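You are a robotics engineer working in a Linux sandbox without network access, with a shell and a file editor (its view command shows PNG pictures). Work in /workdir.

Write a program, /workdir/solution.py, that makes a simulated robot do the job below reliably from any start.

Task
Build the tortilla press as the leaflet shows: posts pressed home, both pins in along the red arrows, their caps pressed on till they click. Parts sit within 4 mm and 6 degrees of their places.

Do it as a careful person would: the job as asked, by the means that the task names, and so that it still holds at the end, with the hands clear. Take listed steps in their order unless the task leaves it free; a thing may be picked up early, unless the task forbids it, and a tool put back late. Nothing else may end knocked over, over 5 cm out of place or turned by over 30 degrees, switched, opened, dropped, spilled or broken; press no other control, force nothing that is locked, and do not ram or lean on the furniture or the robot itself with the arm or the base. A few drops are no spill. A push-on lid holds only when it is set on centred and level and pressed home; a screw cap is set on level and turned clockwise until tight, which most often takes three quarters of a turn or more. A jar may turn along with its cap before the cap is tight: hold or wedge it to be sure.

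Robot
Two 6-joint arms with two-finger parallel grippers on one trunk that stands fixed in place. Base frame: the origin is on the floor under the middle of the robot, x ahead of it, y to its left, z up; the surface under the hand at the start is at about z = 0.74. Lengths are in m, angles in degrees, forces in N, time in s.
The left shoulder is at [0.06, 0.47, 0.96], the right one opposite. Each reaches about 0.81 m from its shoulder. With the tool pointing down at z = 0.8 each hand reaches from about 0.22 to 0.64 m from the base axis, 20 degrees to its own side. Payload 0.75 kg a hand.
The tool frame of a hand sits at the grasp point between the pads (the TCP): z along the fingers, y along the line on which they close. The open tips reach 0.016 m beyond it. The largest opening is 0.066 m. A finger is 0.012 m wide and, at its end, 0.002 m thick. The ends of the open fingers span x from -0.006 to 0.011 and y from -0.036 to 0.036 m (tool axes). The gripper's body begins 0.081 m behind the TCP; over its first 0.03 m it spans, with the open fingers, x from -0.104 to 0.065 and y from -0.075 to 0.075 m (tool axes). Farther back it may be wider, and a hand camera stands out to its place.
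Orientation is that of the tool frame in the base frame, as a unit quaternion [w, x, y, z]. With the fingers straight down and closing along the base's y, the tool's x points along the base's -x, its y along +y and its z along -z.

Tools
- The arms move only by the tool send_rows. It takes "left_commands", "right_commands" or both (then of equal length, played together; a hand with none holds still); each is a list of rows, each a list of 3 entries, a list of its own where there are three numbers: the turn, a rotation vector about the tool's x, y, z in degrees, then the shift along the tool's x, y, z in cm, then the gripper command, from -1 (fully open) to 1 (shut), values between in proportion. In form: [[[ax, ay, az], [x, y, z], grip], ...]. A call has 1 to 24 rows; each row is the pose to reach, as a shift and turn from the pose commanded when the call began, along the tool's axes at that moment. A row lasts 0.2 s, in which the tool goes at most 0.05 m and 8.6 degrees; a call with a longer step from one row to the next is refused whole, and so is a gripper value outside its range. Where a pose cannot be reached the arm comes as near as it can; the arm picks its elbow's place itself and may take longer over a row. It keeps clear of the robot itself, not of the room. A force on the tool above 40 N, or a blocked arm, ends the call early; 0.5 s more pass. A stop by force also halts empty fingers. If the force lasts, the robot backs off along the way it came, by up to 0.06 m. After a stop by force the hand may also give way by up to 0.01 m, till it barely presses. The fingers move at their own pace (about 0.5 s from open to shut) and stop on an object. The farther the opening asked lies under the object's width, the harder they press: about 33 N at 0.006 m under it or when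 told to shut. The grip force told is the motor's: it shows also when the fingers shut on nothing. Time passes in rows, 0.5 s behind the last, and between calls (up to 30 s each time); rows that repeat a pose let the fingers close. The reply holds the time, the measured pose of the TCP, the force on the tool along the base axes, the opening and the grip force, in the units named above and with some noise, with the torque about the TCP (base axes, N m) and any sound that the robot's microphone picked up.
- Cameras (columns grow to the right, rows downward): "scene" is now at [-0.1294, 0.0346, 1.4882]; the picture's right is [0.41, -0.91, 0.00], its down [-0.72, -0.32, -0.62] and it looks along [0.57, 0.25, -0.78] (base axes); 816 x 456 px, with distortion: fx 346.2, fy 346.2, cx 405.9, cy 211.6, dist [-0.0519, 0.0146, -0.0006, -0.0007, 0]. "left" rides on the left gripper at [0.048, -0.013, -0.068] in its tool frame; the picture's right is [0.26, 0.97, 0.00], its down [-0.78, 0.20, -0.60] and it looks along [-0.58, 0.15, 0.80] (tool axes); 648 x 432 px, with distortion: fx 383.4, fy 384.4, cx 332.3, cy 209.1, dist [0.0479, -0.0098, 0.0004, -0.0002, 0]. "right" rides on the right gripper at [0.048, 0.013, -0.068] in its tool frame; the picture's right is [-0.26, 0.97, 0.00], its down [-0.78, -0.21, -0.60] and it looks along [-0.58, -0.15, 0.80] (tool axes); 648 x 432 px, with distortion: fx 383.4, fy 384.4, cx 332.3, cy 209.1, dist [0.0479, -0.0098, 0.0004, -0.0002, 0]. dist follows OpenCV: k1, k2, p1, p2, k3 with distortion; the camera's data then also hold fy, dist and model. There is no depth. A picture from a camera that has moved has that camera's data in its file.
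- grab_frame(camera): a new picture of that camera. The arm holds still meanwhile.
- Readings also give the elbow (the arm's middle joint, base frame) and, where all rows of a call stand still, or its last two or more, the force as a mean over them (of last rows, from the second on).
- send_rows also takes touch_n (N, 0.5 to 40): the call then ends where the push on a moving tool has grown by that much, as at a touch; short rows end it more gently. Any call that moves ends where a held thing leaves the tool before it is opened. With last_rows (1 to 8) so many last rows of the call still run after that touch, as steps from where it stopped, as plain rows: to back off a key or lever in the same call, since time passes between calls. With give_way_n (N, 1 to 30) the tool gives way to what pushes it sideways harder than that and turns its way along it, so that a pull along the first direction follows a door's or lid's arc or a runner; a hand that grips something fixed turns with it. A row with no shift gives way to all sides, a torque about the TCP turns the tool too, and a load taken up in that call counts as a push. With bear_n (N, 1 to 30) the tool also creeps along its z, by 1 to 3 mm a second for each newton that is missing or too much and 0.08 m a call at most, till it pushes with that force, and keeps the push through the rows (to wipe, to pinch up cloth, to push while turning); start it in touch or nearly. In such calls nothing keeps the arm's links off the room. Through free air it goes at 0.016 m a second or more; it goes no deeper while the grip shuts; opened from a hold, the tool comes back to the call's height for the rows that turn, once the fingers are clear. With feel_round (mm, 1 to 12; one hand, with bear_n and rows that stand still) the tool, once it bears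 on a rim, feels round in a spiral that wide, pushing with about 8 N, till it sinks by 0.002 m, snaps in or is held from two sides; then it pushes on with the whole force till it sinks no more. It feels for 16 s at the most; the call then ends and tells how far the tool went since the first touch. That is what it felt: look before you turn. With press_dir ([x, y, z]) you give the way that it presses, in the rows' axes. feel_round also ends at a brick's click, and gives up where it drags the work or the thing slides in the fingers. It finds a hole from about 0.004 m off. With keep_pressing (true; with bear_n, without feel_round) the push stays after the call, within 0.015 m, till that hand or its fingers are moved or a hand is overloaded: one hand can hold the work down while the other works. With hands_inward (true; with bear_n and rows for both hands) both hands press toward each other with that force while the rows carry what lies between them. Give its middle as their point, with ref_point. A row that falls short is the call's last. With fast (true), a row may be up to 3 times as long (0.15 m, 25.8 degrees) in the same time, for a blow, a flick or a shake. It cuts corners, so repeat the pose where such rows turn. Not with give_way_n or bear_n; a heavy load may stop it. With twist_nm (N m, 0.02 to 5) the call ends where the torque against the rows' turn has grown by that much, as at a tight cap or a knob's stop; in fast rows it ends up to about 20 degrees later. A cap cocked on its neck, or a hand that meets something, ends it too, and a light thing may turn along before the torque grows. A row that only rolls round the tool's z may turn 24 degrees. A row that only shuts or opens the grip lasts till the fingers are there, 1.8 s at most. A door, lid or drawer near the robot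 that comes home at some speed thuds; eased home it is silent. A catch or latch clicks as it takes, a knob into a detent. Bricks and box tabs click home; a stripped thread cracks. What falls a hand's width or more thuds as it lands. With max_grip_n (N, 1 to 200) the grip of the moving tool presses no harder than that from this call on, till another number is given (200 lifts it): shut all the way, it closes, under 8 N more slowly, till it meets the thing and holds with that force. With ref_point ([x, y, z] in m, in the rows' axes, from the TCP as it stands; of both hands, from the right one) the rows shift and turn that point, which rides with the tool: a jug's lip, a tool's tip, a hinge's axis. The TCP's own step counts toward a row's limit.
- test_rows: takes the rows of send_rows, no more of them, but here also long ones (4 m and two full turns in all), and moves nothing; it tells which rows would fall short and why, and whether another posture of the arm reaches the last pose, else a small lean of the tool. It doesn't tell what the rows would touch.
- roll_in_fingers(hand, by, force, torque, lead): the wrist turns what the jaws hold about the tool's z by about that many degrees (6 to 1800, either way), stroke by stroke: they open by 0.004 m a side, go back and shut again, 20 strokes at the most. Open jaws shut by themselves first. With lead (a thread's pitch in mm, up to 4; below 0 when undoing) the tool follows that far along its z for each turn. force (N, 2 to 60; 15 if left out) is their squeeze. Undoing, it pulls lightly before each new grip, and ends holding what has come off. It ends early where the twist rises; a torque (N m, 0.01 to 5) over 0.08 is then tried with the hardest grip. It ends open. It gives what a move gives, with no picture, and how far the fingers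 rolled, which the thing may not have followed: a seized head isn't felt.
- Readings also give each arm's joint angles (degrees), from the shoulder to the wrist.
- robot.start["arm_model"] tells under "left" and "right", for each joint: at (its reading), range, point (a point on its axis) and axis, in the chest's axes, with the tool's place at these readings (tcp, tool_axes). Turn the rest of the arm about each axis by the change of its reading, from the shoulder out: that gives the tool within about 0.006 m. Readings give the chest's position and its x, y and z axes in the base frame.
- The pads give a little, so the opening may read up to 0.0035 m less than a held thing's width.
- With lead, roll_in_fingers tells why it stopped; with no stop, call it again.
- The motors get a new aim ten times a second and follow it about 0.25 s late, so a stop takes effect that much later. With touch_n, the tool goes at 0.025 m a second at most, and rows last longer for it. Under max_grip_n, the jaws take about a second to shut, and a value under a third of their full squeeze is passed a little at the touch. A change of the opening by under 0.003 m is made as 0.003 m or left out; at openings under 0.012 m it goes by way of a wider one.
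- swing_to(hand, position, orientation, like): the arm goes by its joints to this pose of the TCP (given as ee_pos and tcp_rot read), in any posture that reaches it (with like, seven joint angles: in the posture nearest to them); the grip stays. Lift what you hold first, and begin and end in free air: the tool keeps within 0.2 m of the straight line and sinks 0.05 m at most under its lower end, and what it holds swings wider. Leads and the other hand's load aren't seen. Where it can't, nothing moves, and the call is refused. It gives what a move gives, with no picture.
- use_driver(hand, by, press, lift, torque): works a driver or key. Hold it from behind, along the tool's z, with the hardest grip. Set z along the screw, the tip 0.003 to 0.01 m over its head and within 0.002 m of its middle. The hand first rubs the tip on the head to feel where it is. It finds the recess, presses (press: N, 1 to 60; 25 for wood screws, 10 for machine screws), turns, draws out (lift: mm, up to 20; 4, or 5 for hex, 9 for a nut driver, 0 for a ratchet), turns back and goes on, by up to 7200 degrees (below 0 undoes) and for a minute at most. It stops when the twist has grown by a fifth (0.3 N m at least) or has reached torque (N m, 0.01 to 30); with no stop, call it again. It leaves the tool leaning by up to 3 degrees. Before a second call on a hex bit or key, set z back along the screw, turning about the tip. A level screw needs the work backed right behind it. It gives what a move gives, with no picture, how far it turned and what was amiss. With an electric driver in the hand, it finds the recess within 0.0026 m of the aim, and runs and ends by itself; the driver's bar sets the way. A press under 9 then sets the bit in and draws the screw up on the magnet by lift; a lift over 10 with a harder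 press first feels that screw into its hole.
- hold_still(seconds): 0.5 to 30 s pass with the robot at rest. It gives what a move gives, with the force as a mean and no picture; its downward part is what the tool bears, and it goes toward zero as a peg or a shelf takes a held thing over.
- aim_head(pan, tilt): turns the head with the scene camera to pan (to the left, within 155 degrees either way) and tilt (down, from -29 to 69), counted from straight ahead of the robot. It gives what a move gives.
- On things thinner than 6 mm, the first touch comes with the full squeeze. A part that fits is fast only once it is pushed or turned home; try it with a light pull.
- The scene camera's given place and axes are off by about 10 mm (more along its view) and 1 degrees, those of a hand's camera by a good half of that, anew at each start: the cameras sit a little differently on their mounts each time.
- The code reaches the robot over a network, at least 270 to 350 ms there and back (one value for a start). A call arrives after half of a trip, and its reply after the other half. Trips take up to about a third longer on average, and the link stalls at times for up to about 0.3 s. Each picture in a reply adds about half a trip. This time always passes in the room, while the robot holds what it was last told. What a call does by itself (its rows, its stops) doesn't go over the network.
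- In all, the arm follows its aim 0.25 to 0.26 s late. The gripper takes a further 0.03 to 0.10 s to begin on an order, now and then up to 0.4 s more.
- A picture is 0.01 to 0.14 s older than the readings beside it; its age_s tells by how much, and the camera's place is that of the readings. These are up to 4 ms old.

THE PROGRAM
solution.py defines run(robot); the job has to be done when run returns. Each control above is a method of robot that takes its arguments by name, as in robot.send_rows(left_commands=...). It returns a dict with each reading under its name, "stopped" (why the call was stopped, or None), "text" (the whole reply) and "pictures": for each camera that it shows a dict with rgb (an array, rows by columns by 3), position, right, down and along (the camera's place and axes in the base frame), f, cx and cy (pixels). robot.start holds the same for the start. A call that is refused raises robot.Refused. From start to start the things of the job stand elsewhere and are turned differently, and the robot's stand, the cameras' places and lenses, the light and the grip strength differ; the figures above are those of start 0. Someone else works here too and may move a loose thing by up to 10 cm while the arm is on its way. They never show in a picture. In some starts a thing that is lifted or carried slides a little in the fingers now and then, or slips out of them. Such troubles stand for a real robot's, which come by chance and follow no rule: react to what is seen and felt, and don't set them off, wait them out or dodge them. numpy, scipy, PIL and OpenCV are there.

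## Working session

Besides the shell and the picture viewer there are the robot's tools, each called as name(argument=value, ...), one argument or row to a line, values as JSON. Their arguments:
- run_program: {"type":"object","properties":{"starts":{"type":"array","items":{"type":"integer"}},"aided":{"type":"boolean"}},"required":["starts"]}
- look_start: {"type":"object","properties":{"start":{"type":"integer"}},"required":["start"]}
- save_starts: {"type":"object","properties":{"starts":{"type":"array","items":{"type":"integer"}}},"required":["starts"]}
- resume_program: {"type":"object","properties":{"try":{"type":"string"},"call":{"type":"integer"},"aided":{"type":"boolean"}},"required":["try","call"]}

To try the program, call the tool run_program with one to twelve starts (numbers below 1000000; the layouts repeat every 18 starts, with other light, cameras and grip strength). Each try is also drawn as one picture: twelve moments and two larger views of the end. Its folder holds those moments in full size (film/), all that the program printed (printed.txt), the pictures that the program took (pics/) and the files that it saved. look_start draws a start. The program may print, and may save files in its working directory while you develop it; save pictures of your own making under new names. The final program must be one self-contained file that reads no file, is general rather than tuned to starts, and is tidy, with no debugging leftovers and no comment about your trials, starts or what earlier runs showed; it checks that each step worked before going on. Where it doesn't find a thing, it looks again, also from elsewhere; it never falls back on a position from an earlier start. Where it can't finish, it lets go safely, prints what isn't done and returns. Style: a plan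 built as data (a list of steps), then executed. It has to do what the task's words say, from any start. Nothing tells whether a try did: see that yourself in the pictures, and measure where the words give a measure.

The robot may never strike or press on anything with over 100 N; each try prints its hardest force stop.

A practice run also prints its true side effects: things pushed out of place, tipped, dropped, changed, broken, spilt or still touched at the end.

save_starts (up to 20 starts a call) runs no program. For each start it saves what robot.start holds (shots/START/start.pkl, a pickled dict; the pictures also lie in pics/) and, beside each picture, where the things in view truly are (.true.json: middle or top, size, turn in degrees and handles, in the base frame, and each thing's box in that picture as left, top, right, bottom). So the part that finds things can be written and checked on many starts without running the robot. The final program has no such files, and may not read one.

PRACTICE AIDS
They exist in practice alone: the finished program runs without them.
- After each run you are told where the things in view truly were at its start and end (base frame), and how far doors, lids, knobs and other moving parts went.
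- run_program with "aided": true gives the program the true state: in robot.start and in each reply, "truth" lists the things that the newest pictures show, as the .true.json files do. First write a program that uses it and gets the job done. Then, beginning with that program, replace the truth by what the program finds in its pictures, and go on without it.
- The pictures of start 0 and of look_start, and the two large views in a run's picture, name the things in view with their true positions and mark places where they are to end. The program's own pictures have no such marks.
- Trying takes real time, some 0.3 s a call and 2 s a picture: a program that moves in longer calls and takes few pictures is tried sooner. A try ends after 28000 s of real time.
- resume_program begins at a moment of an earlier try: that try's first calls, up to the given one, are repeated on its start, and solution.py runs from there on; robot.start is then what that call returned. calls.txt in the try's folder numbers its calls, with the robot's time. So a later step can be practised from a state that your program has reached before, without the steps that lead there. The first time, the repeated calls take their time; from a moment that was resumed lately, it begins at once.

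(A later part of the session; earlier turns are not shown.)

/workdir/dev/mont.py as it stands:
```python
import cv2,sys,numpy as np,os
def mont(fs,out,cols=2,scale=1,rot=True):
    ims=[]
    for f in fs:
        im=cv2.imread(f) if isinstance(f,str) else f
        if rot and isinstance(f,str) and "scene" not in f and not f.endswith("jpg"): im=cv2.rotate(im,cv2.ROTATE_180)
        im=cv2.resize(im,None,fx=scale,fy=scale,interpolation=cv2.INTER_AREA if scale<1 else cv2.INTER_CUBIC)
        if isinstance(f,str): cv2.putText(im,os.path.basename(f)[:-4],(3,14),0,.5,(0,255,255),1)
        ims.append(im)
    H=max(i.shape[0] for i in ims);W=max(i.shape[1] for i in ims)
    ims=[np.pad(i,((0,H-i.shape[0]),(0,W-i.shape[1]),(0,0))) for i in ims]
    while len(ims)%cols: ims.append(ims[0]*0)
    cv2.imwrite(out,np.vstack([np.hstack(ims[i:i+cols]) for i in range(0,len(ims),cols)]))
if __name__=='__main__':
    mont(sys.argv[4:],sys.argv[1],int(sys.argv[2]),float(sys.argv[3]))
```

```bash
cd /workdir && dev/lg 010_start19 35 84; echo ...; dev/lg 010_start19 205 262
```

```text
#35 ======== 2 first short post t=73.0 cpu=16
#35 > begin short post[-29. 112. 34.]
#35 > take_stock
#36 > centre_base 9
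#36 > offer (short post 1 short post 2) short post[-29. 112. 34.] (left right)
#36 > bring (short post 1 short post 2) short post[-29. 112. 34.] (left right)
#36 < placings left short post 1 0.2 n 42 
#36 < placings right short post 1 0.5 n 32 
#36 > pick_for (short post 1 short post 2) {left right}
#36 > pick right short post 2 G[10. 0. 34. -0. -135. -0.] [387. -350. 750. 89. -54. 89.] [-8. 34. 103. 37. 76. -145.]
#36 > close_on right short post 2 G[10. 0. 34. -0. -135. -0.] [-8. 34. 103. 37. 76. -145.]
#39 right short post 2: True seen 101 sh 0.99 su 8 [-3.3 1.4 1.8 -0.2 0.2 -0.1] err [-3.3 -3.7 -0.4]
#41 right short post 2: True seen 239 sh 0.97 su 1 [-0.1 0. -0.6 -0.2 -0.1 0.2] err [-3.5 -3.5 -0.4]
#43 < settle 0.49 
#44 < hold right p [400.4 -381. 760.2] F [-1.8, 0.6, 0.2] op 0.035 off [0.3 0. 0.3 0. 0.2 -0.] 
#46 right short post 2: True seen 175 sh 0.91 su 0 [-0.2 -0.1 0.6 -0.3 0.1 0.2] err [-3.1 -4.8 -0.1]
#46 < placings right short post 2 0.5 n 1 
#50 right base: True seen 262 sh 1.00 su 2 [-0.3 0.5 0.6 0.3 0.1 0.1] err [-0.3 -2.9 -0.]
#50 right short post 2: True seen 174 sh 0.89 su 3 [-0.2 -0.1 -0.6 -0.2 -0.2 0.1] err [0. -4.7 -0.5]
#50 < inspect out 76.4 aside 2.8 deg 1.3 [-1.8 1.6 76.4 1.1 0.6 0.2] 
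#53 > enter right short post 2 short post[-29. 112. 34.] (left right)
#53 > line_up right short post 2 short post[-29. 112. 34.] 0.023 (left right) 0
#55 left base: True seen 404 sh 0.83 su 3 [1. 0.9 -1. 0.1 0.5 0.] err [0.2 -3.2 -0.1]
#55 right base: True seen 341 sh 1.00 su 0 [0.1 -0.1 0.1 -0.2 0.1 -0.] err [0.2 -3.2 -0.1]
#55 left short post 2: True seen 183 sh 0.90 su 2 [0.3 -0.1 0.7 0.2 0.2 -0.1] err [0.3 -5. -0.4]
#55 right short post 2: True seen 177 sh 0.88 su 9 [0.6 -0.1 0.1 -0.1 -0.8 0.] err [0.3 -5.1 -0.4]
#55 < inspect out 26.6 aside 1.2 deg 0.3 [1.1 -0.3 26.6 0.2 -0.2 0.2] 
#57 < settle 0.56 
#58 < advance (0.012) out 18.2 aside 1.7 deg 0.5 [-1. 1.1 18.2 0.3 0.3 -0.2] right p [479.7 -8.8 825.4] F [-2.2, -4.0, 2.4] op 0.035 
#60 left base: True seen 368 sh 0.81 su 0 [0.1 0.2 -0.2 -0. -0. -0.1] err [0.4 -3.2 -0.]
#60 right base: True seen 361 sh 0.99 su 1 [-0.1 -0.1 0.3 -0.1 0.2 -0.] err [0.4 -3.2 -0.]
#60 left short post 2: True seen 150 sh 0.90 su 1 [1.1 -0.1 0.1 -0.2 -0.6 0.] err [0.3 -5.5 -0.3]
#60 right short post 2: True seen 151 sh 0.89 su 4 [-1.1 0.1 -0.3 0.1 0.5 -0.] err [0.4 -4.9 -0.4]
#60 < inspect out 17.6 aside 0.7 deg 0.2 [-0.2 0.6 17.6 0.2 0.1 -0.1] 
#61 > line_up right short post 2 short post[-29. 112. 34.] 0.023 (left right) 0
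#63 left base: True seen 390 sh 0.82 su 0 [-0. -0.1 0. -0.1 -0. 0.] err [0.4 -3.2 -0.]
#63 right base: True seen 331 sh 1.00 su 1 [0.2 0.1 0.4 0. -0.1 0.] err [0.5 -3.2 -0.]
#63 left short post 2: True seen 162 sh 0.90 su 0 [0.6 0. 0.2 -0. -0.4 0.] err [0.8 -5. -0.6]
#63 right short post 2: True seen 180 sh 0.90 su 0 [-0.2 -0.2 0.1 -0.1 -0. 0.] err [0.7 -4.9 -0.6]
#63 < inspect out 19.4 aside 1.4 deg 0.4 [1. 0.8 19.4 0.1 -0.3 -0.] 
#66 < settle 0.60 
#67 < advance (0.012) out 12.2 aside 0.8 deg 0.2 [0.8 -0.3 12.2 0.1 0.1 0.] right p [478.9 -10.6 819.1] F [-0.2, 1.5, -2.1] op 0.035 
#69 left base: True seen 394 sh 0.82 su 0 [0.1 -0. 0.1 -0.1 -0. -0.] err [0.5 -3.3 -0.]
#69 right base: True seen 341 sh 0.99 su 0 [0.2 -0.1 0.2 0.1 -0. -0.] err [0.5 -3.4 -0.]
#69 left short post 2: True seen 142 sh 0.92 su 0 [0.5 -0. 0.2 0.1 -0.2 -0.] err [0.5 -5.8 -0.]
#69 right short post 2: True seen 149 sh 0.91 su 3 [-0.8 0.1 -0.3 0. 0.6 -0.1] err [0.6 -5.4 -0.1]
#69 < inspect out 11.8 aside 0.9 deg 0.4 [1. -0.4 11.8 0.2 0.4 -0.] 
#70 < advance (0) out 1.3 aside 0.1 deg 0.1 [-0.1 -0.1 1.3 0. 0.1 0.] right p [479. -10. 808.2] F [-3.8, -1.9, -1.0] op 0.035 
#71 < push [0. 0. 8.] right p [479.3 -10. 807.8] F [2.9, 2.4, 7.6] op 0.035 
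#72 < push [0. 0. 14.] right p [479.3 -10.1 807.7] F [7.4, 5.3, 12.3] op 0.035 
#73 TEXT heard: snap
#73 < push [0. 0. 20.] right p [479.7 -9.8 806.6] F [4.0, 5.2, 15.9] op 0.035 
#74 < push [0. 0. 26.] right p [479.8 -9.6 806.4] F [9.3, 7.9, 24.4] op 0.035 
#74 > finish first short post right short post 2 short post[-29. 112. 34.] (left right) 0.002 0.002
#74 > let_go right base
#75 < push [0. 0. 0.] right p [479.4 -9.8 807.] F [3.8, 2.0, 0.5] op 0.035 
#80 left base: True seen 378 sh 0.82 su 0 [0.1 -0. 0.1 -0. -0. 0.] err [0.5 -3.5 -0.]
#80 right base: True seen 417 sh 1.00 su 0 [0.1 -0.1 0.2 0.1 0.1 -0.1] err [0.5 -3.5 -0.]
#80 left short post 2: True seen 131 sh 0.97 su 2 [1.8 -0.7 -0.7 -0.3 -0.2 0.1] err [0.9 -5.6 -0.6]
#80 right short post 2: True seen 153 sh 0.90 su 5 [-1.3 0.3 -0.2 0.1 -0.1 0.] err [1. -4.8 -0.4]
#80 < inspect out -0.5 aside 0.3 deg 0.2 [0.2 0.2 -0.5 0.2 0.1 -0.1] 
#80 ======== 3 second short post t=146.8 cpu=21
#80 > begin short post[29. 112. 34.]
#80 > take_stock
#83 > centre_base 9
#83 > offer (short post 1) short post[29. 112. 34.] (left right)
#83 > bring (short post 1) short post[29. 112. 34.] (left right)
#83 < placings left short post 1 1.0 n 16 
#83 < placings right short post 1 0.2 n 54 
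#83 > pick_for (short post 1) {left right}
#83 > pick right short post 1 G[6. -0. 39. -156. -0. 90.] [317. -488. 750. -102. -41. -102.] [14. 24. 113. -15. 70. -21.]
#83 > close_on right short post 1 G[6. -0. 39. -156. -0. 90.] [14. 24. 113. -15. 70. -21.]
...
#206 > centre_base 9
#206 > offer (plate) plate[0. 0. 34.] (left right)
#206 > bring (plate) plate[0. 0. 34.] (left right)
#206 < placings left plate 1.1 n 5 
#206 < placings right plate 0.2 n 11 
#206 > pick_for (plate) {left right}
#206 > pick left plate G[-0. 7. 40. -116. 116. 20.] [340. 207. 740. 0. 0. -69.] [54. 15. 117. -28. 46. 94.]
#206 > close_on left plate G[-0. 7. 40. -116. 116. 20.] [54. 15. 117. -28. 46. 94.]
#209 left plate: True seen 353 sh 0.92 su 1 [0.1 -0.9 0.1 -0.3 0.1 0.1] err [1.7 -1.2 0.1]
#211 left plate: True seen 388 sh 0.73 su 2 [0.6 -0.6 0.1 -0.1 -0. 0.] err [1.7 -1.2 0.1]
#211 find left plate True True sh 0.73 [340. 207. 740.1 0.1 0.1 -68.6] err [1.6 -1.3 0.1]
#213 < settle 0.55 
#214 < hold left p [346.5 209.7 780.1] F [2.1, -2.2, 0.2] op 0.0357 off [-0.5 -0. -0.2 -0. 0.1 -0.] 
#216 left plate: False seen 306 sh 0.54 su 1 [-0.2 -0.8 -0.3 0.3 0.2 0.2] err [2.4 -1.1 0.3]
#216 < placings left plate 1.3 n 1 
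#217 STOPPED stopped (left hand): the held thing left the tool; the commanded pose is now the measured one
#217 PRINT plate: the plate slipped out of the left hand
#217 > recover
#217 > begin plate[0. 0. 34.]
#217 > take_stock
#219 > centre_base 9
#219 > offer (plate) plate[0. 0. 34.] (left right)
#219 > bring (plate) plate[0. 0. 34.] (left right)
#219 < placings left plate 1.1 n 5 
#219 < placings right plate 0.2 n 11 
#219 > pick_for (plate) {left right}
#219 > pick left plate G[-0. 7. 40. -116. 116. 20.] [365. 166. 740. 0. -0. -72.] [54. 22. 106. -26. 48. 89.]
#219 > close_on left plate G[-0. 7. 40. -116. 116. 20.] [54. 22. 106. -26. 48. 89.]
#222 left plate: True seen 352 sh 0.96 su 1 [0.3 -0.6 0.2 -0.2 0.1 0.1] err [0.9 -2.2 0.1]
#224 left plate: True seen 389 sh 0.78 su 1 [0. -0.3 0.1 0.1 0.1 0.1] err [0.8 -2.3 0.1]
#226 < settle 0.47 
#227 < hold left p [371.7 167.5 780.2] F [1.1, -1.6, 0.1] op 0.0357 off [-0.2 -0. -0.2 -0. 0.1 -0.] 
#229 left plate: False seen 306 sh 0.55 su 0 [-0.1 -0.4 0. 0.2 0. -0.] err [1.3 -2.1 0.2]
#229 < placings left plate 1.3 n 1 
#233 left plate: True seen 302 sh 0.58 su 0 [-0.1 0.2 -0. 0.2 0.1 -0.] err [-0. -3.1 0.4]
#233 < inspect out 87.6 aside 1.9 deg 1.6 [2. 1.1 86.2 0.7 -1.4 -0.1] 
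#236 > enter left plate plate[0. 0. 34.] (right left)
#236 > line_up left plate plate[0. 0. 34.] 0.031 (right left) 0
#238 right base: True seen 226 sh 0.92 su 7 [0.4 -0.7 1. -0.8 0.5 -0.] err [-0.8 -3.6 -0.]
#238 right short post 1: True seen 106 sh 0.91 su 2 [-0.4 0.3 -0.5 0.4 0.2 0.] err [-0.9 -4.5 -0.2]
#238 right short post 2: True seen 54 sh 0.88 su 1 [-0.3 0.2 0. -0. -0.1 0.2] err [-0.4 -4.1 -0.1]
#238 right plate: True seen 368 sh 0.75 su 2 [1. -1. -0.5 0.2 0. 0.1] err [-0.6 -3.6 -0.1]
#238 left plate: True seen 306 sh 0.57 su 0 [-0. -0.2 -0. -0. 0. -0.1] err [-0.6 -3.6 -0.1]
#238 < inspect out 39.6 aside 2.0 deg 0.6 [2. 0.2 38.8 0.4 -0.5 -0.1] 
#244 < settle 1.58 
#246 right base: True seen 225 sh 0.92 su 4 [-0. -0.2 0.4 -0.4 0.4 -0.2] err [-0.7 -3.6 -0.]
#246 right short post 1: True seen 107 sh 0.93 su 0 [-0.1 0.1 -0.1 0.2 0.1 -0.] err [-0.9 -4.5 -0.2]
#246 right short post 2: True seen 48 sh 0.88 su 1 [-0.2 0.2 -0. 0. -0. 0.1] err [-0.3 -4.1 -0.1]
#246 right plate: True seen 357 sh 0.77 su 0 [0. -0.2 -0.1 -0. 0.1 0.] err [-0.6 -3.9 0.]
#246 left plate: True seen 304 sh 0.56 su 0 [0. 0.2 0. -0. 0. -0.] err [-0.6 -3.9 0.]
#246 < inspect out 36.2 aside 1.6 deg 0.3 [1.3 1.2 36.1 0.1 -0.3 0.] 
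#251 < settle 0.35 
#253 right base: True seen 224 sh 0.89 su 2 [-0.1 -0. 0.3 -0.4 0.2 -0.2] err [-0.7 -3.6 -0.]
#253 right short post 1: True seen 107 sh 0.93 su 0 [-0.2 0. -0.1 0.1 -0. -0.] err [-0.9 -4.5 -0.2]
#253 right short post 2: True seen 44 sh 0.87 su 0 [-0.1 0.2 -0. 0. -0. 0.1] err [-0.3 -4.1 -0.1]
#253 right plate: True seen 357 sh 0.78 su 0 [0.2 0.1 -0. 0. -0.1 -0.] err [-1.1 -3.7 -0.3]
#253 left plate: True seen 305 sh 0.56 su 0 [-0. -0. 0. -0. 0. -0.] err [-1.1 -3.6 -0.3]
#253 < inspect out 31.7 aside 0.8 deg 0.1 [-0.1 0.7 31.8 -0. -0. 0.1] 
#254 < settle 0.37 
#255 < advance (0.02) out 20.5 aside 0.3 deg 0.1 [0.1 -0.1 20.7 -0.1 0. -0.] left p [376.9 -41.9 834.8] F [-4.6, 9.4, -6.6] op 0.0357 
#257 right base: True seen 225 sh 0.89 su 2 [0.3 -0. 0.2 -0.4 0.3 -0.2] err [-0.6 -3.9 -0.]
#257 right short post 1: True seen 108 sh 0.89 su 0 [-0.3 0.1 -0.1 0.1 0. 0.] err [-0.8 -4.7 -0.2]
#257 right short post 2: True seen 50 sh 0.90 su 0 [-0.1 0.1 0. 0.1 0. 0.1] err [-0.1 -4.3 -0.]
#257 left short post 2: True seen 27 sh 0.99 su 1 [-0.4 -0.2 -0.3 -0.1 -0.1 -0.] err [-0.2 -4.1 -0.]
#257 right plate: True seen 321 sh 0.76 su 1 [0.1 0.7 -0.3 0.1 -0. -0.] err [-0.8 -4. -0.8]
#257 left plate: True seen 303 sh 0.58 su 1 [-0. -0.1 0.3 -0.2 0. 0.] err [-0.8 -4. -0.7]
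#257 < inspect out 21.4 aside 1.0 deg 0.1 [0.2 1. 21.3 0. -0.1 -0.] cpu 1.1
#258 < advance (0.004 0) out 2.5 aside 0.5 deg 0.3 [0.1 0.1 2.5 0. 0.3 -0.2] left p [376.6 -42.1 816.6] F [-0.1, -1.0, -5.3] op 0.0357 
#260 right base: True seen 228 sh 0.91 su 2 [0.1 -0.1 0.4 -0.4 0.2 -0.2] err [-0.6 -3.8 0.]
#260 right short post 1: True seen 108 sh 0.91 su 0 [-0.2 0.1 -0. 0.1 -0. 0.1] err [-0.9 -4.5 -0.2]
#260 left short post 1: True seen 21 sh 0.99 su 0 [-0.1 -0. -0.1 0. 0. 0.] err [-0.9 -4.5 -0.2]
#260 right short post 2: True seen 68 sh 0.91 su 0 [-0.1 -0. -0. 0. -0.1 0.] err [-0.2 -4.1 -0.]
#260 left short post 2: True seen 57 sh 0.92 su 0 [-0.1 0. -0.1 -0.1 -0.2 0.1] err [-0.2 -4.1 -0.]
#260 right plate: True seen 289 sh 0.69 su 0 [0.2 0.4 -0. 0.2 -0.1 -0.1] err [0. -4. -0.4]
#260 left plate: True seen 297 sh 0.62 su 1 [-0. -0.4 0.2 -0.3 0.1 0.1] err [-0.1 -4. -0.5]
#260 < inspect out 2.8 aside 0.8 deg 0.3 [0. 0.7 2.5 0.2 0.2 -0.2] cpu 1.1
```

```bash
cd /workdir/runs/010_start19 && python3 ../../dev/mont.py /tmp/m.png 2 1 v0229.jpg v0237.jpg v0224.jpg v0259.jpg; cd /workdir; sed -i 's/take_view True}/take_view True|^#[0-9]+ +(left|right) +(base|short post|tall post|plate|lever)[ 12]*: True.* su [0-9] }/' dev/lg; dev/lg 010_start23 560 700 | grep -v -E "placings|settle|by_|transfers" | cut -c1-150
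```

```text
#564 < advance (0.02) out 17.5 aside 2.3 deg 0.5 [-1.4 -1.9 17.5 -0.3 0.4 -0.2] left p [386.4 25.9 853.2] F [-1.7, 2.0, -2.7] op 0.0352 
#566 < inspect out 17.2 aside 1.7 deg 0.4 [-1.1 -1.4 17.2 -0.2 0.3 -0.1] 
#567 < advance (0.004 0) out 3.9 aside 1.1 deg 0.3 [-0.7 1. 3.9 0.1 0.3 -0.1] left p [389.4 25.2 840.5] F [2.1, -2.1, -2.3] op 0.0352 
#569 < inspect out 4.0 aside 1.3 deg 0.3 [-0.4 1.3 4. 0. 0.3 -0.1] 
#571 < advance (-0.001 2.5) out -0.8 aside 0.3 deg 0.1 [-0.2 0.1 -0.8 0.1 0. -0.1] left p [388.6 25.2 835.6] F [0.6, 0.1, -0.3] op 0.0352 
#571 > finish lever left lever lever[0. -112. 76.] (right left) 0.0018 0.002
#571 > let_go left base
#572 < push [0. 0. 1.] left p [388.5 25.6 835.7] F [-3.1, 4.4, -1.6] op 0.0352 
#577 < inspect out -0.9 aside 0.3 deg 0.2 [0.1 0.3 -0.9 -0. -0.2 -0.1] 
#577 ======== 10 lever pin t=936.1 cpu=85
#577 > begin pin[-39. -112. 87.]
#577 > take_stock
#580 > centre_base 9
#580 > offer (pin 1) pin[-39. -112. 87.] (left right)
#580 > bring (pin 1) pin[-39. -112. 87.] (left right)
#580 > pick_for (pin 1) {left right}
#580 > pick right pin 1 G[51. 0. 11. 0. 180. 0.] [300. -87. 757. 0. 0. -93.] [54. 22. 105. 0. 53. 147.]
#580 > close_on right pin 1 G[51. 0. 11. 0. 180. 0.] [54. 22. 105. 0. 53. 147.]
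#583 right pin 1: True seen 118 sh 0.98 su 12 [-2.5 -1.1 0.5 -0.1 -0.1 -1.2] err [5.9 -2.6 0.5]
#585 right pin 1: True seen 176 sh 0.98 su 6 [-1.5 -0.1 0.7 -0. 0.3 -0.3] err [5.8 -2.4 0.7]
#587 < hold right p [296.5 -136.1 769.] F [1.3, 1.9, -1.1] op 0.0088 off [-1. 0. 0.5 0. -0.1 0.] 
#589 right pin 1: True seen 84 sh 1.00 su 1 [0. 0.3 1. -0. -0.2 -0.2] err [6.1 -3.3 2.1]
#589 > pass_over right pin 1 [73. 36. 79. -70. 29. -135.] [0. 0. 0. -150. -0. -0.] G[-17. 0. 5. 0. 90. 0.] [22. -11. 126. 56. 52. 13.]
#591 REFUSED swing_to it found no way there; nothing moved
#593 REFUSED swing_to it found no way there; nothing moved
#595 REFUSED swing_to it found no way there; nothing moved
#599 right pin 1: True seen 81 sh 1.00 su 0 [0. 0.1 0.2 -0. -0.1 -0.1] err [5.3 -2.4 2.4]
#599 > close_on left pin 1 G[-17. 0. 5. 0. 90. 0.] [22. -11. 126. 56. 52. 13.]
#602 left pin 1: True seen 84 sh 0.95 su 1 [-1.3 0.9 -0.7 -0. -0.3 0.1] err [4.6 -1. 3.]
#604 left pin 1: True seen 114 sh 0.91 su 1 [0.1 0.3 -0. -0. -0.2 -0.1] err [4.6 -0.9 2.2]
#606 < hold left p [342. 174.6 975.4] F [0.7, -0.5, -0.3] op 0.0206 off [-1. -0. 0.6 -0. 0.2 -0.] 
#609 left pin 1: True seen 113 sh 0.76 su 6 [0.7 0. -0.3 -0. -1.2 1.5] err [4.8 -2.4 1.1]
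#614 left lever: True seen 84 sh 0.93 su 11 [-0.3 0.3 1.2 0.1 1.1 0.7] err [4.1 -6.1 -0.4]
#614 left tall post 2: False seen 22 sh 0.44 su 0 [0. -0.1 -0.2 0. 0. 0.] err [3.2 -5.8 1.7]
#614 left pin 1: True seen 113 sh 0.77 su 1 [-0.4 -0.1 -0.1 -0. 0. 0.3] err [3.7 -0.8 0.4]
#614 < inspect out 119.9 aside 33.7 deg 2.2 [-119.8 -37.1 3.7 0. -0.1 2.2] 
#617 > enter left pin 1 pin[-39. -112. 87.] (right left)
#617 > line_up left pin 1 pin[-39. -112. 87.] 0.099 (right left) 0
#619 right tall post 2: True seen 69 sh 0.70 su 11 [-2.7 -0.4 -0.4 0.1 -0.6 -0.3] err [3.4 -5.7 0.7]
#619 right pin 1: True seen 140 sh 0.82 su 1 [-0. 0.3 0.4 -0. -0.1 0.1] err [5. 0.3 -0.5]
#619 left pin 1: True seen 113 sh 0.82 su 0 [0.1 -0.1 -0.1 -0. 0.1 0.] err [5. 0.2 -0.4]
#619 < inspect out 101.8 aside 3.1 deg 0.1 [-101.8 -2.9 0.1 0. -0.1 -0.1] cpu 1.2
#627 right pin 1: True seen 131 sh 0.81 su 0 [-0.1 0.1 0.1 -0. 0.2 -0.] err [4.4 -0.7 -0.2]
#627 left pin 1: True seen 115 sh 0.77 su 1 [-0. -0. -0.1 -0. 0.3 -0.1] err [4.4 -0.7 -0.2]
#627 < inspect out 98.0 aside 2.2 deg 0.2 [-98. -2. 0.3 0. 0. -0.1] 
#632 < advance (0.088) out 87.6 aside 1.2 deg 0.1 [-87.6 -0.4 -1. 0. 0. -0.1] left p [289. 175.4 820.6] F [0.3, 2.2, 0.6] op 0.0206 
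#634 right pin 1: True seen 116 sh 0.77 su 1 [4.3 -0.1 0.7 0.1 1.5 -0.1] err [3.2 -4.3 0.3]
#634 left pin 1: True seen 88 sh 0.83 su 1 [-4.2 0. -0.5 -0.1 -5.7 0.1] err [7.5 -0.4 0.]
#634 < inspect out 85.5 aside 6.7 deg 4.1 [-85.3 -1.2 -0.4 0. -4.1 -0.2] cpu 1.4
#635 < advance (0.068 1.5) out 68.4 aside 1.4 deg 0.1 [-68.4 1.1 -0.8 -0. -0.1 0.1] left p [288.2 156.1 820.3] F [-2.2, 2.8, -0.4] op 0.0206 
#636 < advance (0.048 1.5) out 47.4 aside 1.2 deg 0.1 [-47.4 0.5 -1. -0. -0. 0.1] left p [285.7 135.3 821.8] F [-0.9, 1.5, -1.3] op 0.0206 
#637 < advance (0.03 1.5) out 32.7 aside 2.7 deg 0.4 [-32.7 1.1 -1.8 0. 0.3 0.3] left p [283.4 120.8 821.7] F [-2.7, 11.0, 1.2] op 0.0206 
#638 < advance (0.004 1.5) out 5.7 aside 7.8 deg 1.0 [-5.7 1.9 -5.9 -0. 0.8 0.5] left p [276.5 94.3 822.] F [-6.5, 11.8, 1.5] op 0.0204 
#638 > finish lever pin left pin 1 pin[-39. -112. 87.] (right left) 0.01 0.004
#638 > let_go left base
#639 < push [0. 0. 0.65] left p [276.4 94.4 822.1] F [0.1, 1.7, -0.7] op 0.0204 
#644 right base: False seen 106 sh 0.03 su 0 [-0.1 0. -0. 0. 0. -0.1] err [3.1 11.1 0.]
#644 left base: True seen 139 sh 0.89 su 14 [13.3 2.9 2.6 0.6 -0.1 8.6] err [4.2 -2.1 2.1]
#644 right tall post 2: True seen 47 sh 0.94 su 16 [2.2 -0.6 -0.8 -0.3 1.3 0.] err [3.8 -3.4 0.5]
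#644 right pin 1: False seen 43 sh 0.33 su 1 [2.6 -0. -0.9 0.1 0.1 0.] err [-2.5 -36.5 -1.5]
#644 left pin 1: True seen 68 sh 0.73 su 14 [-21.1 1.3 9.5 0.2 6.1 -1.1] err [2.1 -15.1 -2.2]
#644 < inspect out 26.7 aside 8.2 deg 7.0 [-26. 2.5 3.7 -0. 7. -0.5] cpu 1.3
#644 PRINT lever pin: the pin is 26.7 mm short of its place and 8.2 mm aside
#644 > recover
#644 > begin pin[-39. -112. 87.]
#644 > take_stock
#647 > centre_base 9
#647 > offer (pin 1) pin[-39. -112. 87.] (left right)
#647 > bring (pin 1) pin[-39. -112. 87.] (left right)
#647 > pick_for (pin 1) {left right}
#647 > pick left pin 1 G[-16. 0. 7. 0. 105. 0.] [272. 66. 823. -12. 12. -94.] [33. 28. 132. 108. 69. -145.]
#647 > close_on left pin 1 G[-16. 0. 7. 0. 105. 0.] [33. 28. 132. 108. 69. -145.]
#652 left pin 1: True seen 94 sh 0.74 su 4 [-2.3 -3.5 1.9 -0.1 2.8 -4.9] err [-3.3 -8.4 -1.4]
#654 < hold left p [272.8 84.1 833.2] F [-2.2, 2.2, 1.1] op 0.021 off [0.1 -0. -0.1 -0. -0.2 -0.] 
#656 left pin 1: True seen 75 sh 0.85 su 2 [-5.7 -0.7 -0.1 -0. -3. -1.8] err [-2.3 -4.4 10.8]
#656 > pass_over left pin 1 [40. 28. 116. 127. 59. 98.] [0. 0. 0. -120. -0. -0.] G[57. 0. 4. -0. -135. -0.] [36. 12. 116. 84. 44. 78.]
#660 left pin 1: False seen 75 sh 0.46 su 5 [0.3 0.4 -0.9 -0. -0.1 -0.] err [-8.5 -4. -5.3]
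#660 > close_on right pin 1 G[57. 0. 4. -0. -135. -0.] [36. 12. 116. 84. 44. 78.]
#663 right pin 1: False seen 162 sh 0.17 su 0 [-0.3 0.4 0.2 -0.1 0. -0.2] err [-8.6 -2.9 -7.]
#665 right pin 1: False seen 214 sh 0.07 su 0 [-0.5 0.3 -0.1 0. 0. 0.2] err [-5.4 -3.6 -2.7]
#672 PRINT lever pin: the fingers did not close squarely on the pin
#672 > recover
#672 > begin pin[-39. -112. 87.]
#672 > take_stock
#674 scene base: False seen 69 sh 0.07 su 0 [0. -0. 0. 0. -0. -0.] err [-75.8 25.6 -48.2]
#674 find scene base False False
#674 > centre_base 9
#674 > offer (pin 1) pin[-39. -112. 87.] (left right)
#674 > bring (pin 1) pin[-39. -112. 87.] (left right)
#674 > pass_over left pin 1 [35. 28. 100. 80. 66. -75.] [0. 0. 0. 150. 0. 0.] G[50. -0. 11. -166. -0. 69.] [40. 13. 108. 70. 45. -83.]
#675 REFUSED swing_to it found no way there; nothing moved
#676 STOPPED stopped (left hand): the arm was blocked; the commanded pose is now the measured one
#676 TEXT stops so far: 1
#676 PRINT lever pin: the arm was stopped: stopped (left hand): the arm was blocked; the commanded pose is now the measured one
#676 > recover
#676 > begin pin[-39. -112. 87.]
#676 > take_stock
#677 scene base: False seen 69 sh 0.04 su 0 [0. -0. 0. -0. 0. 0.] err [-50.8 18.6 -49.2]
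#677 find scene base False False
#677 > centre_base 9
#677 > offer (pin 1) pin[-39. -112. 87.] (left right)
#677 > bring (pin 1) pin[-39. -112. 87.] (left right)
#677 > pass_over left pin 1 [55. 35. 78. 58. 28. -72.] [0. 0. 0. 120. 0. 0.] G[44. -0. 12. -178. -0. 24.] [30. 4. 107. 34. 60. -79.]
#678 REFUSED swing_to it found no way there; nothing moved
#679 TEXT stops so far: 1
#680 TEXT stops so far: 1
#681 TEXT stops so far: 1
#682 left pin 1: False seen 64 sh 0.20 su 1 [-0. 0.4 0. -0. -0.2 -0.] err [1.4 -16.7 9.5]
#682 > close_on right pin 1 G[44. -0. 12. -178. -0. 24.] [30. 4. 107. 34. 60. -79.]
#683 TEXT stops so far: 1
#684 TEXT stops so far: 1
#685 right pin 1: True seen 115 sh 0.88 su 5 [-6.5 0. -1.8 -0.1 7.9 4.2] err [3.3 -6.9 4.4]
#686 TEXT stops so far: 1
#687 right pin 1: True seen 188 sh 0.60 su 3 [0.9 -0.3 1.8 -0.7 4.4 0.7] err [3.6 -7.3 3.2]
#688 TEXT stops so far: 1
#689 TEXT stops so far: 1
#690 TEXT stops so far: 1
#691 TEXT stops so far: 1
#692 TEXT stops so far: 1
#693 TEXT stops so far: 1
#694 TEXT stops so far: 1
#694 PRINT lever pin: the fingers did not close squarely on the pin
#694 > recover
#694 > begin pin[-39. -112. 87.]
#694 > take_stock
#695 TEXT stops so far: 1
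#696 scene base: False seen 61 sh 0.00 su 0 [0. 0. 0. 0. 0. 0.] err [-75.8 113.5 -41.2]
#696 find scene base False False
#696 scene rest: False seen 66 sh 0.24 su 0 [-0. 0.1 0. -0. -0. 0.] err [-4.1 42.8 1.]
#696 > centre_base 9
#696 > offer (pin 1) pin[-39. -112. 87.] (left right)
#696 > bring (pin 1) pin[-39. -112. 87.] (left right)
#696 > pass_over left pin 1 [55. 42. 67. 19. 36. 102.] [0. 0. 0. 150. 0. 0.] G[48. 0. 12. 0. 165. 0.] [27. 14. 117. 65. 41. 59.]
#697 STOPPED stopped (left hand): the held thing left the tool; the commanded pose is now the measured one
#697 TEXT heard: thud
#697 TEXT stops so far: 1
#697 PRINT lever pin: the pin 1 slipped out of the left hand
#697 > recover
#697 > begin pin[-39. -112. 87.]
#697 > take_stock
#698 TEXT stops so far: 1
#699 scene base: False seen 84 sh 0.02 su 0 [0. 0. 0. 0. -0. -0.] err [-80.8 113.6 -6.2]
#699 > centre_base 9
#699 < best_slide 4.983 
#699 < best_slide 4.983 
#699 > close_on right base G[-37. -112. 94. 178. 0. 24.] [55. 28. 83. -14. 76. -61.]
#700 TEXT stops so far: 1[ WARN:0@0.013] global loadsave.cpp:275 findDecoder imread_('v0237.jpg'): can't open/read file: check file path/integrity
Traceback (most recent call last):
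  File "/workdir/runs/010_start19/../../dev/mont.py", line 15, in <module>
    mont(sys.argv[4:],sys.argv[1],int(sys.argv[2]),float(sys.argv[3]))
    ~~~~^^^^^^^^^^^^^^^^^^^^^^^^^^^^^^^^^^^^^^^^^^^^^^^^^^^^^^^^^^^^^^
  File "/workdir/runs/010_start19/../../dev/mont.py", line 7, in mont
    im=cv2.resize(im,None,fx=scale,fy=scale,interpolation=cv2.INTER_AREA if scale<1 else cv2.INTER_CUBIC)
cv2.error: OpenCV(4.12.0) /io/opencv/modules/imgproc/src/resize.cpp:4208: error: (-215:Assertion failed) !ssize.empty() in function 'resize'
```

View /tmp/m.png

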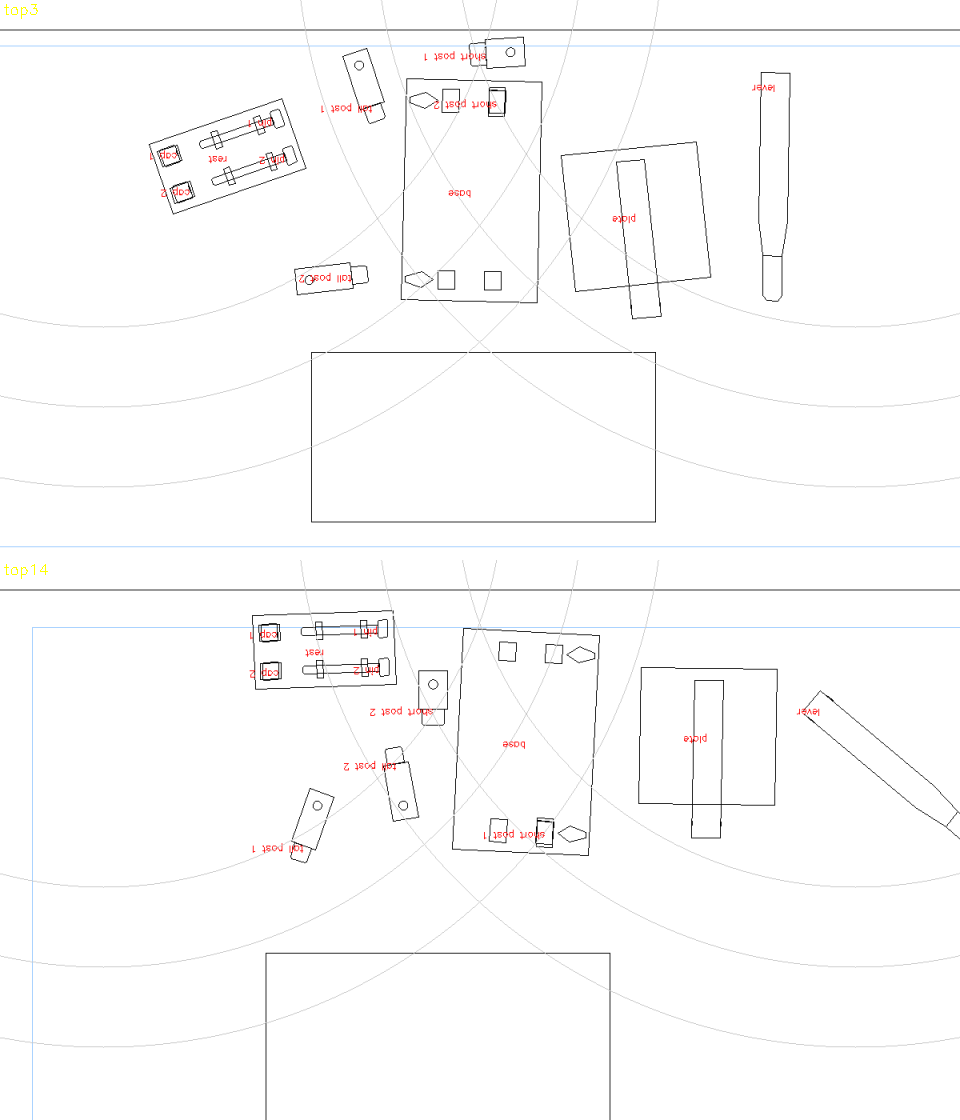

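```bash
cd /workdir/runs && python3 ../dev/mont.py /tmp/m.png 2 1 010_start19/v0229.jpg 010_start19/v0238.jpg 010_start23/v0609.jpg 010_start23/v0627.jpg 010_start23/v0634.jpg 010_start23/v0644.jpg; ls 010_start23/pics | sed -n '1,8p'; sed -n '630,636p' 010_start23/calls.txt; cat ../dev/mont.py
```

```text
000_left.json
000_left.png
000_right.json
000_right.png
000_scene.json
000_scene.png
005_scene.json
005_scene.png
630 1039.4 s send_rows
631 1042.0 s send_rows
632 1044.0 s send_rows
633 1045.5 s send_rows
634 1047.7 s send_rows
635 1049.5 s send_rows
636 1049.9 s grab_frame
import cv2,sys,numpy as np,os
def mont(fs,out,cols=2,scale=1,rot=True):
    ims=[]
    for f in fs:
        im=cv2.imread(f) if isinstance(f,str) else f
        if rot and isinstance(f,str) and "scene" not in f and not f.endswith("jpg"): im=cv2.rotate(im,cv2.ROTATE_180)
        im=cv2.resize(im,None,fx=scale,fy=scale,interpolation=cv2.INTER_AREA if scale<1 else cv2.INTER_CUBIC)
        if isinstance(f,str): cv2.putText(im,os.path.basename(f)[:-4],(3,14),0,.5,(0,255,255),1)
        ims.append(im)
    H=max(i.shape[0] for i in ims);W=max(i.shape[1] for i in ims)
    ims=[np.pad(i,((0,H-i.shape[0]),(0,W-i.shape[1]),(0,0))) for i in ims]
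    while len(ims)%cols: ims.append(ims[0]*0)
    cv2.imwrite(out,np.vstack([np.hstack(ims[i:i+cols]) for i in range(0,len(ims),cols)]))
if __name__=='__main__':
    mont(sys.argv[4:],sys.argv[1],int(sys.argv[2]),float(sys.argv[3]))
```

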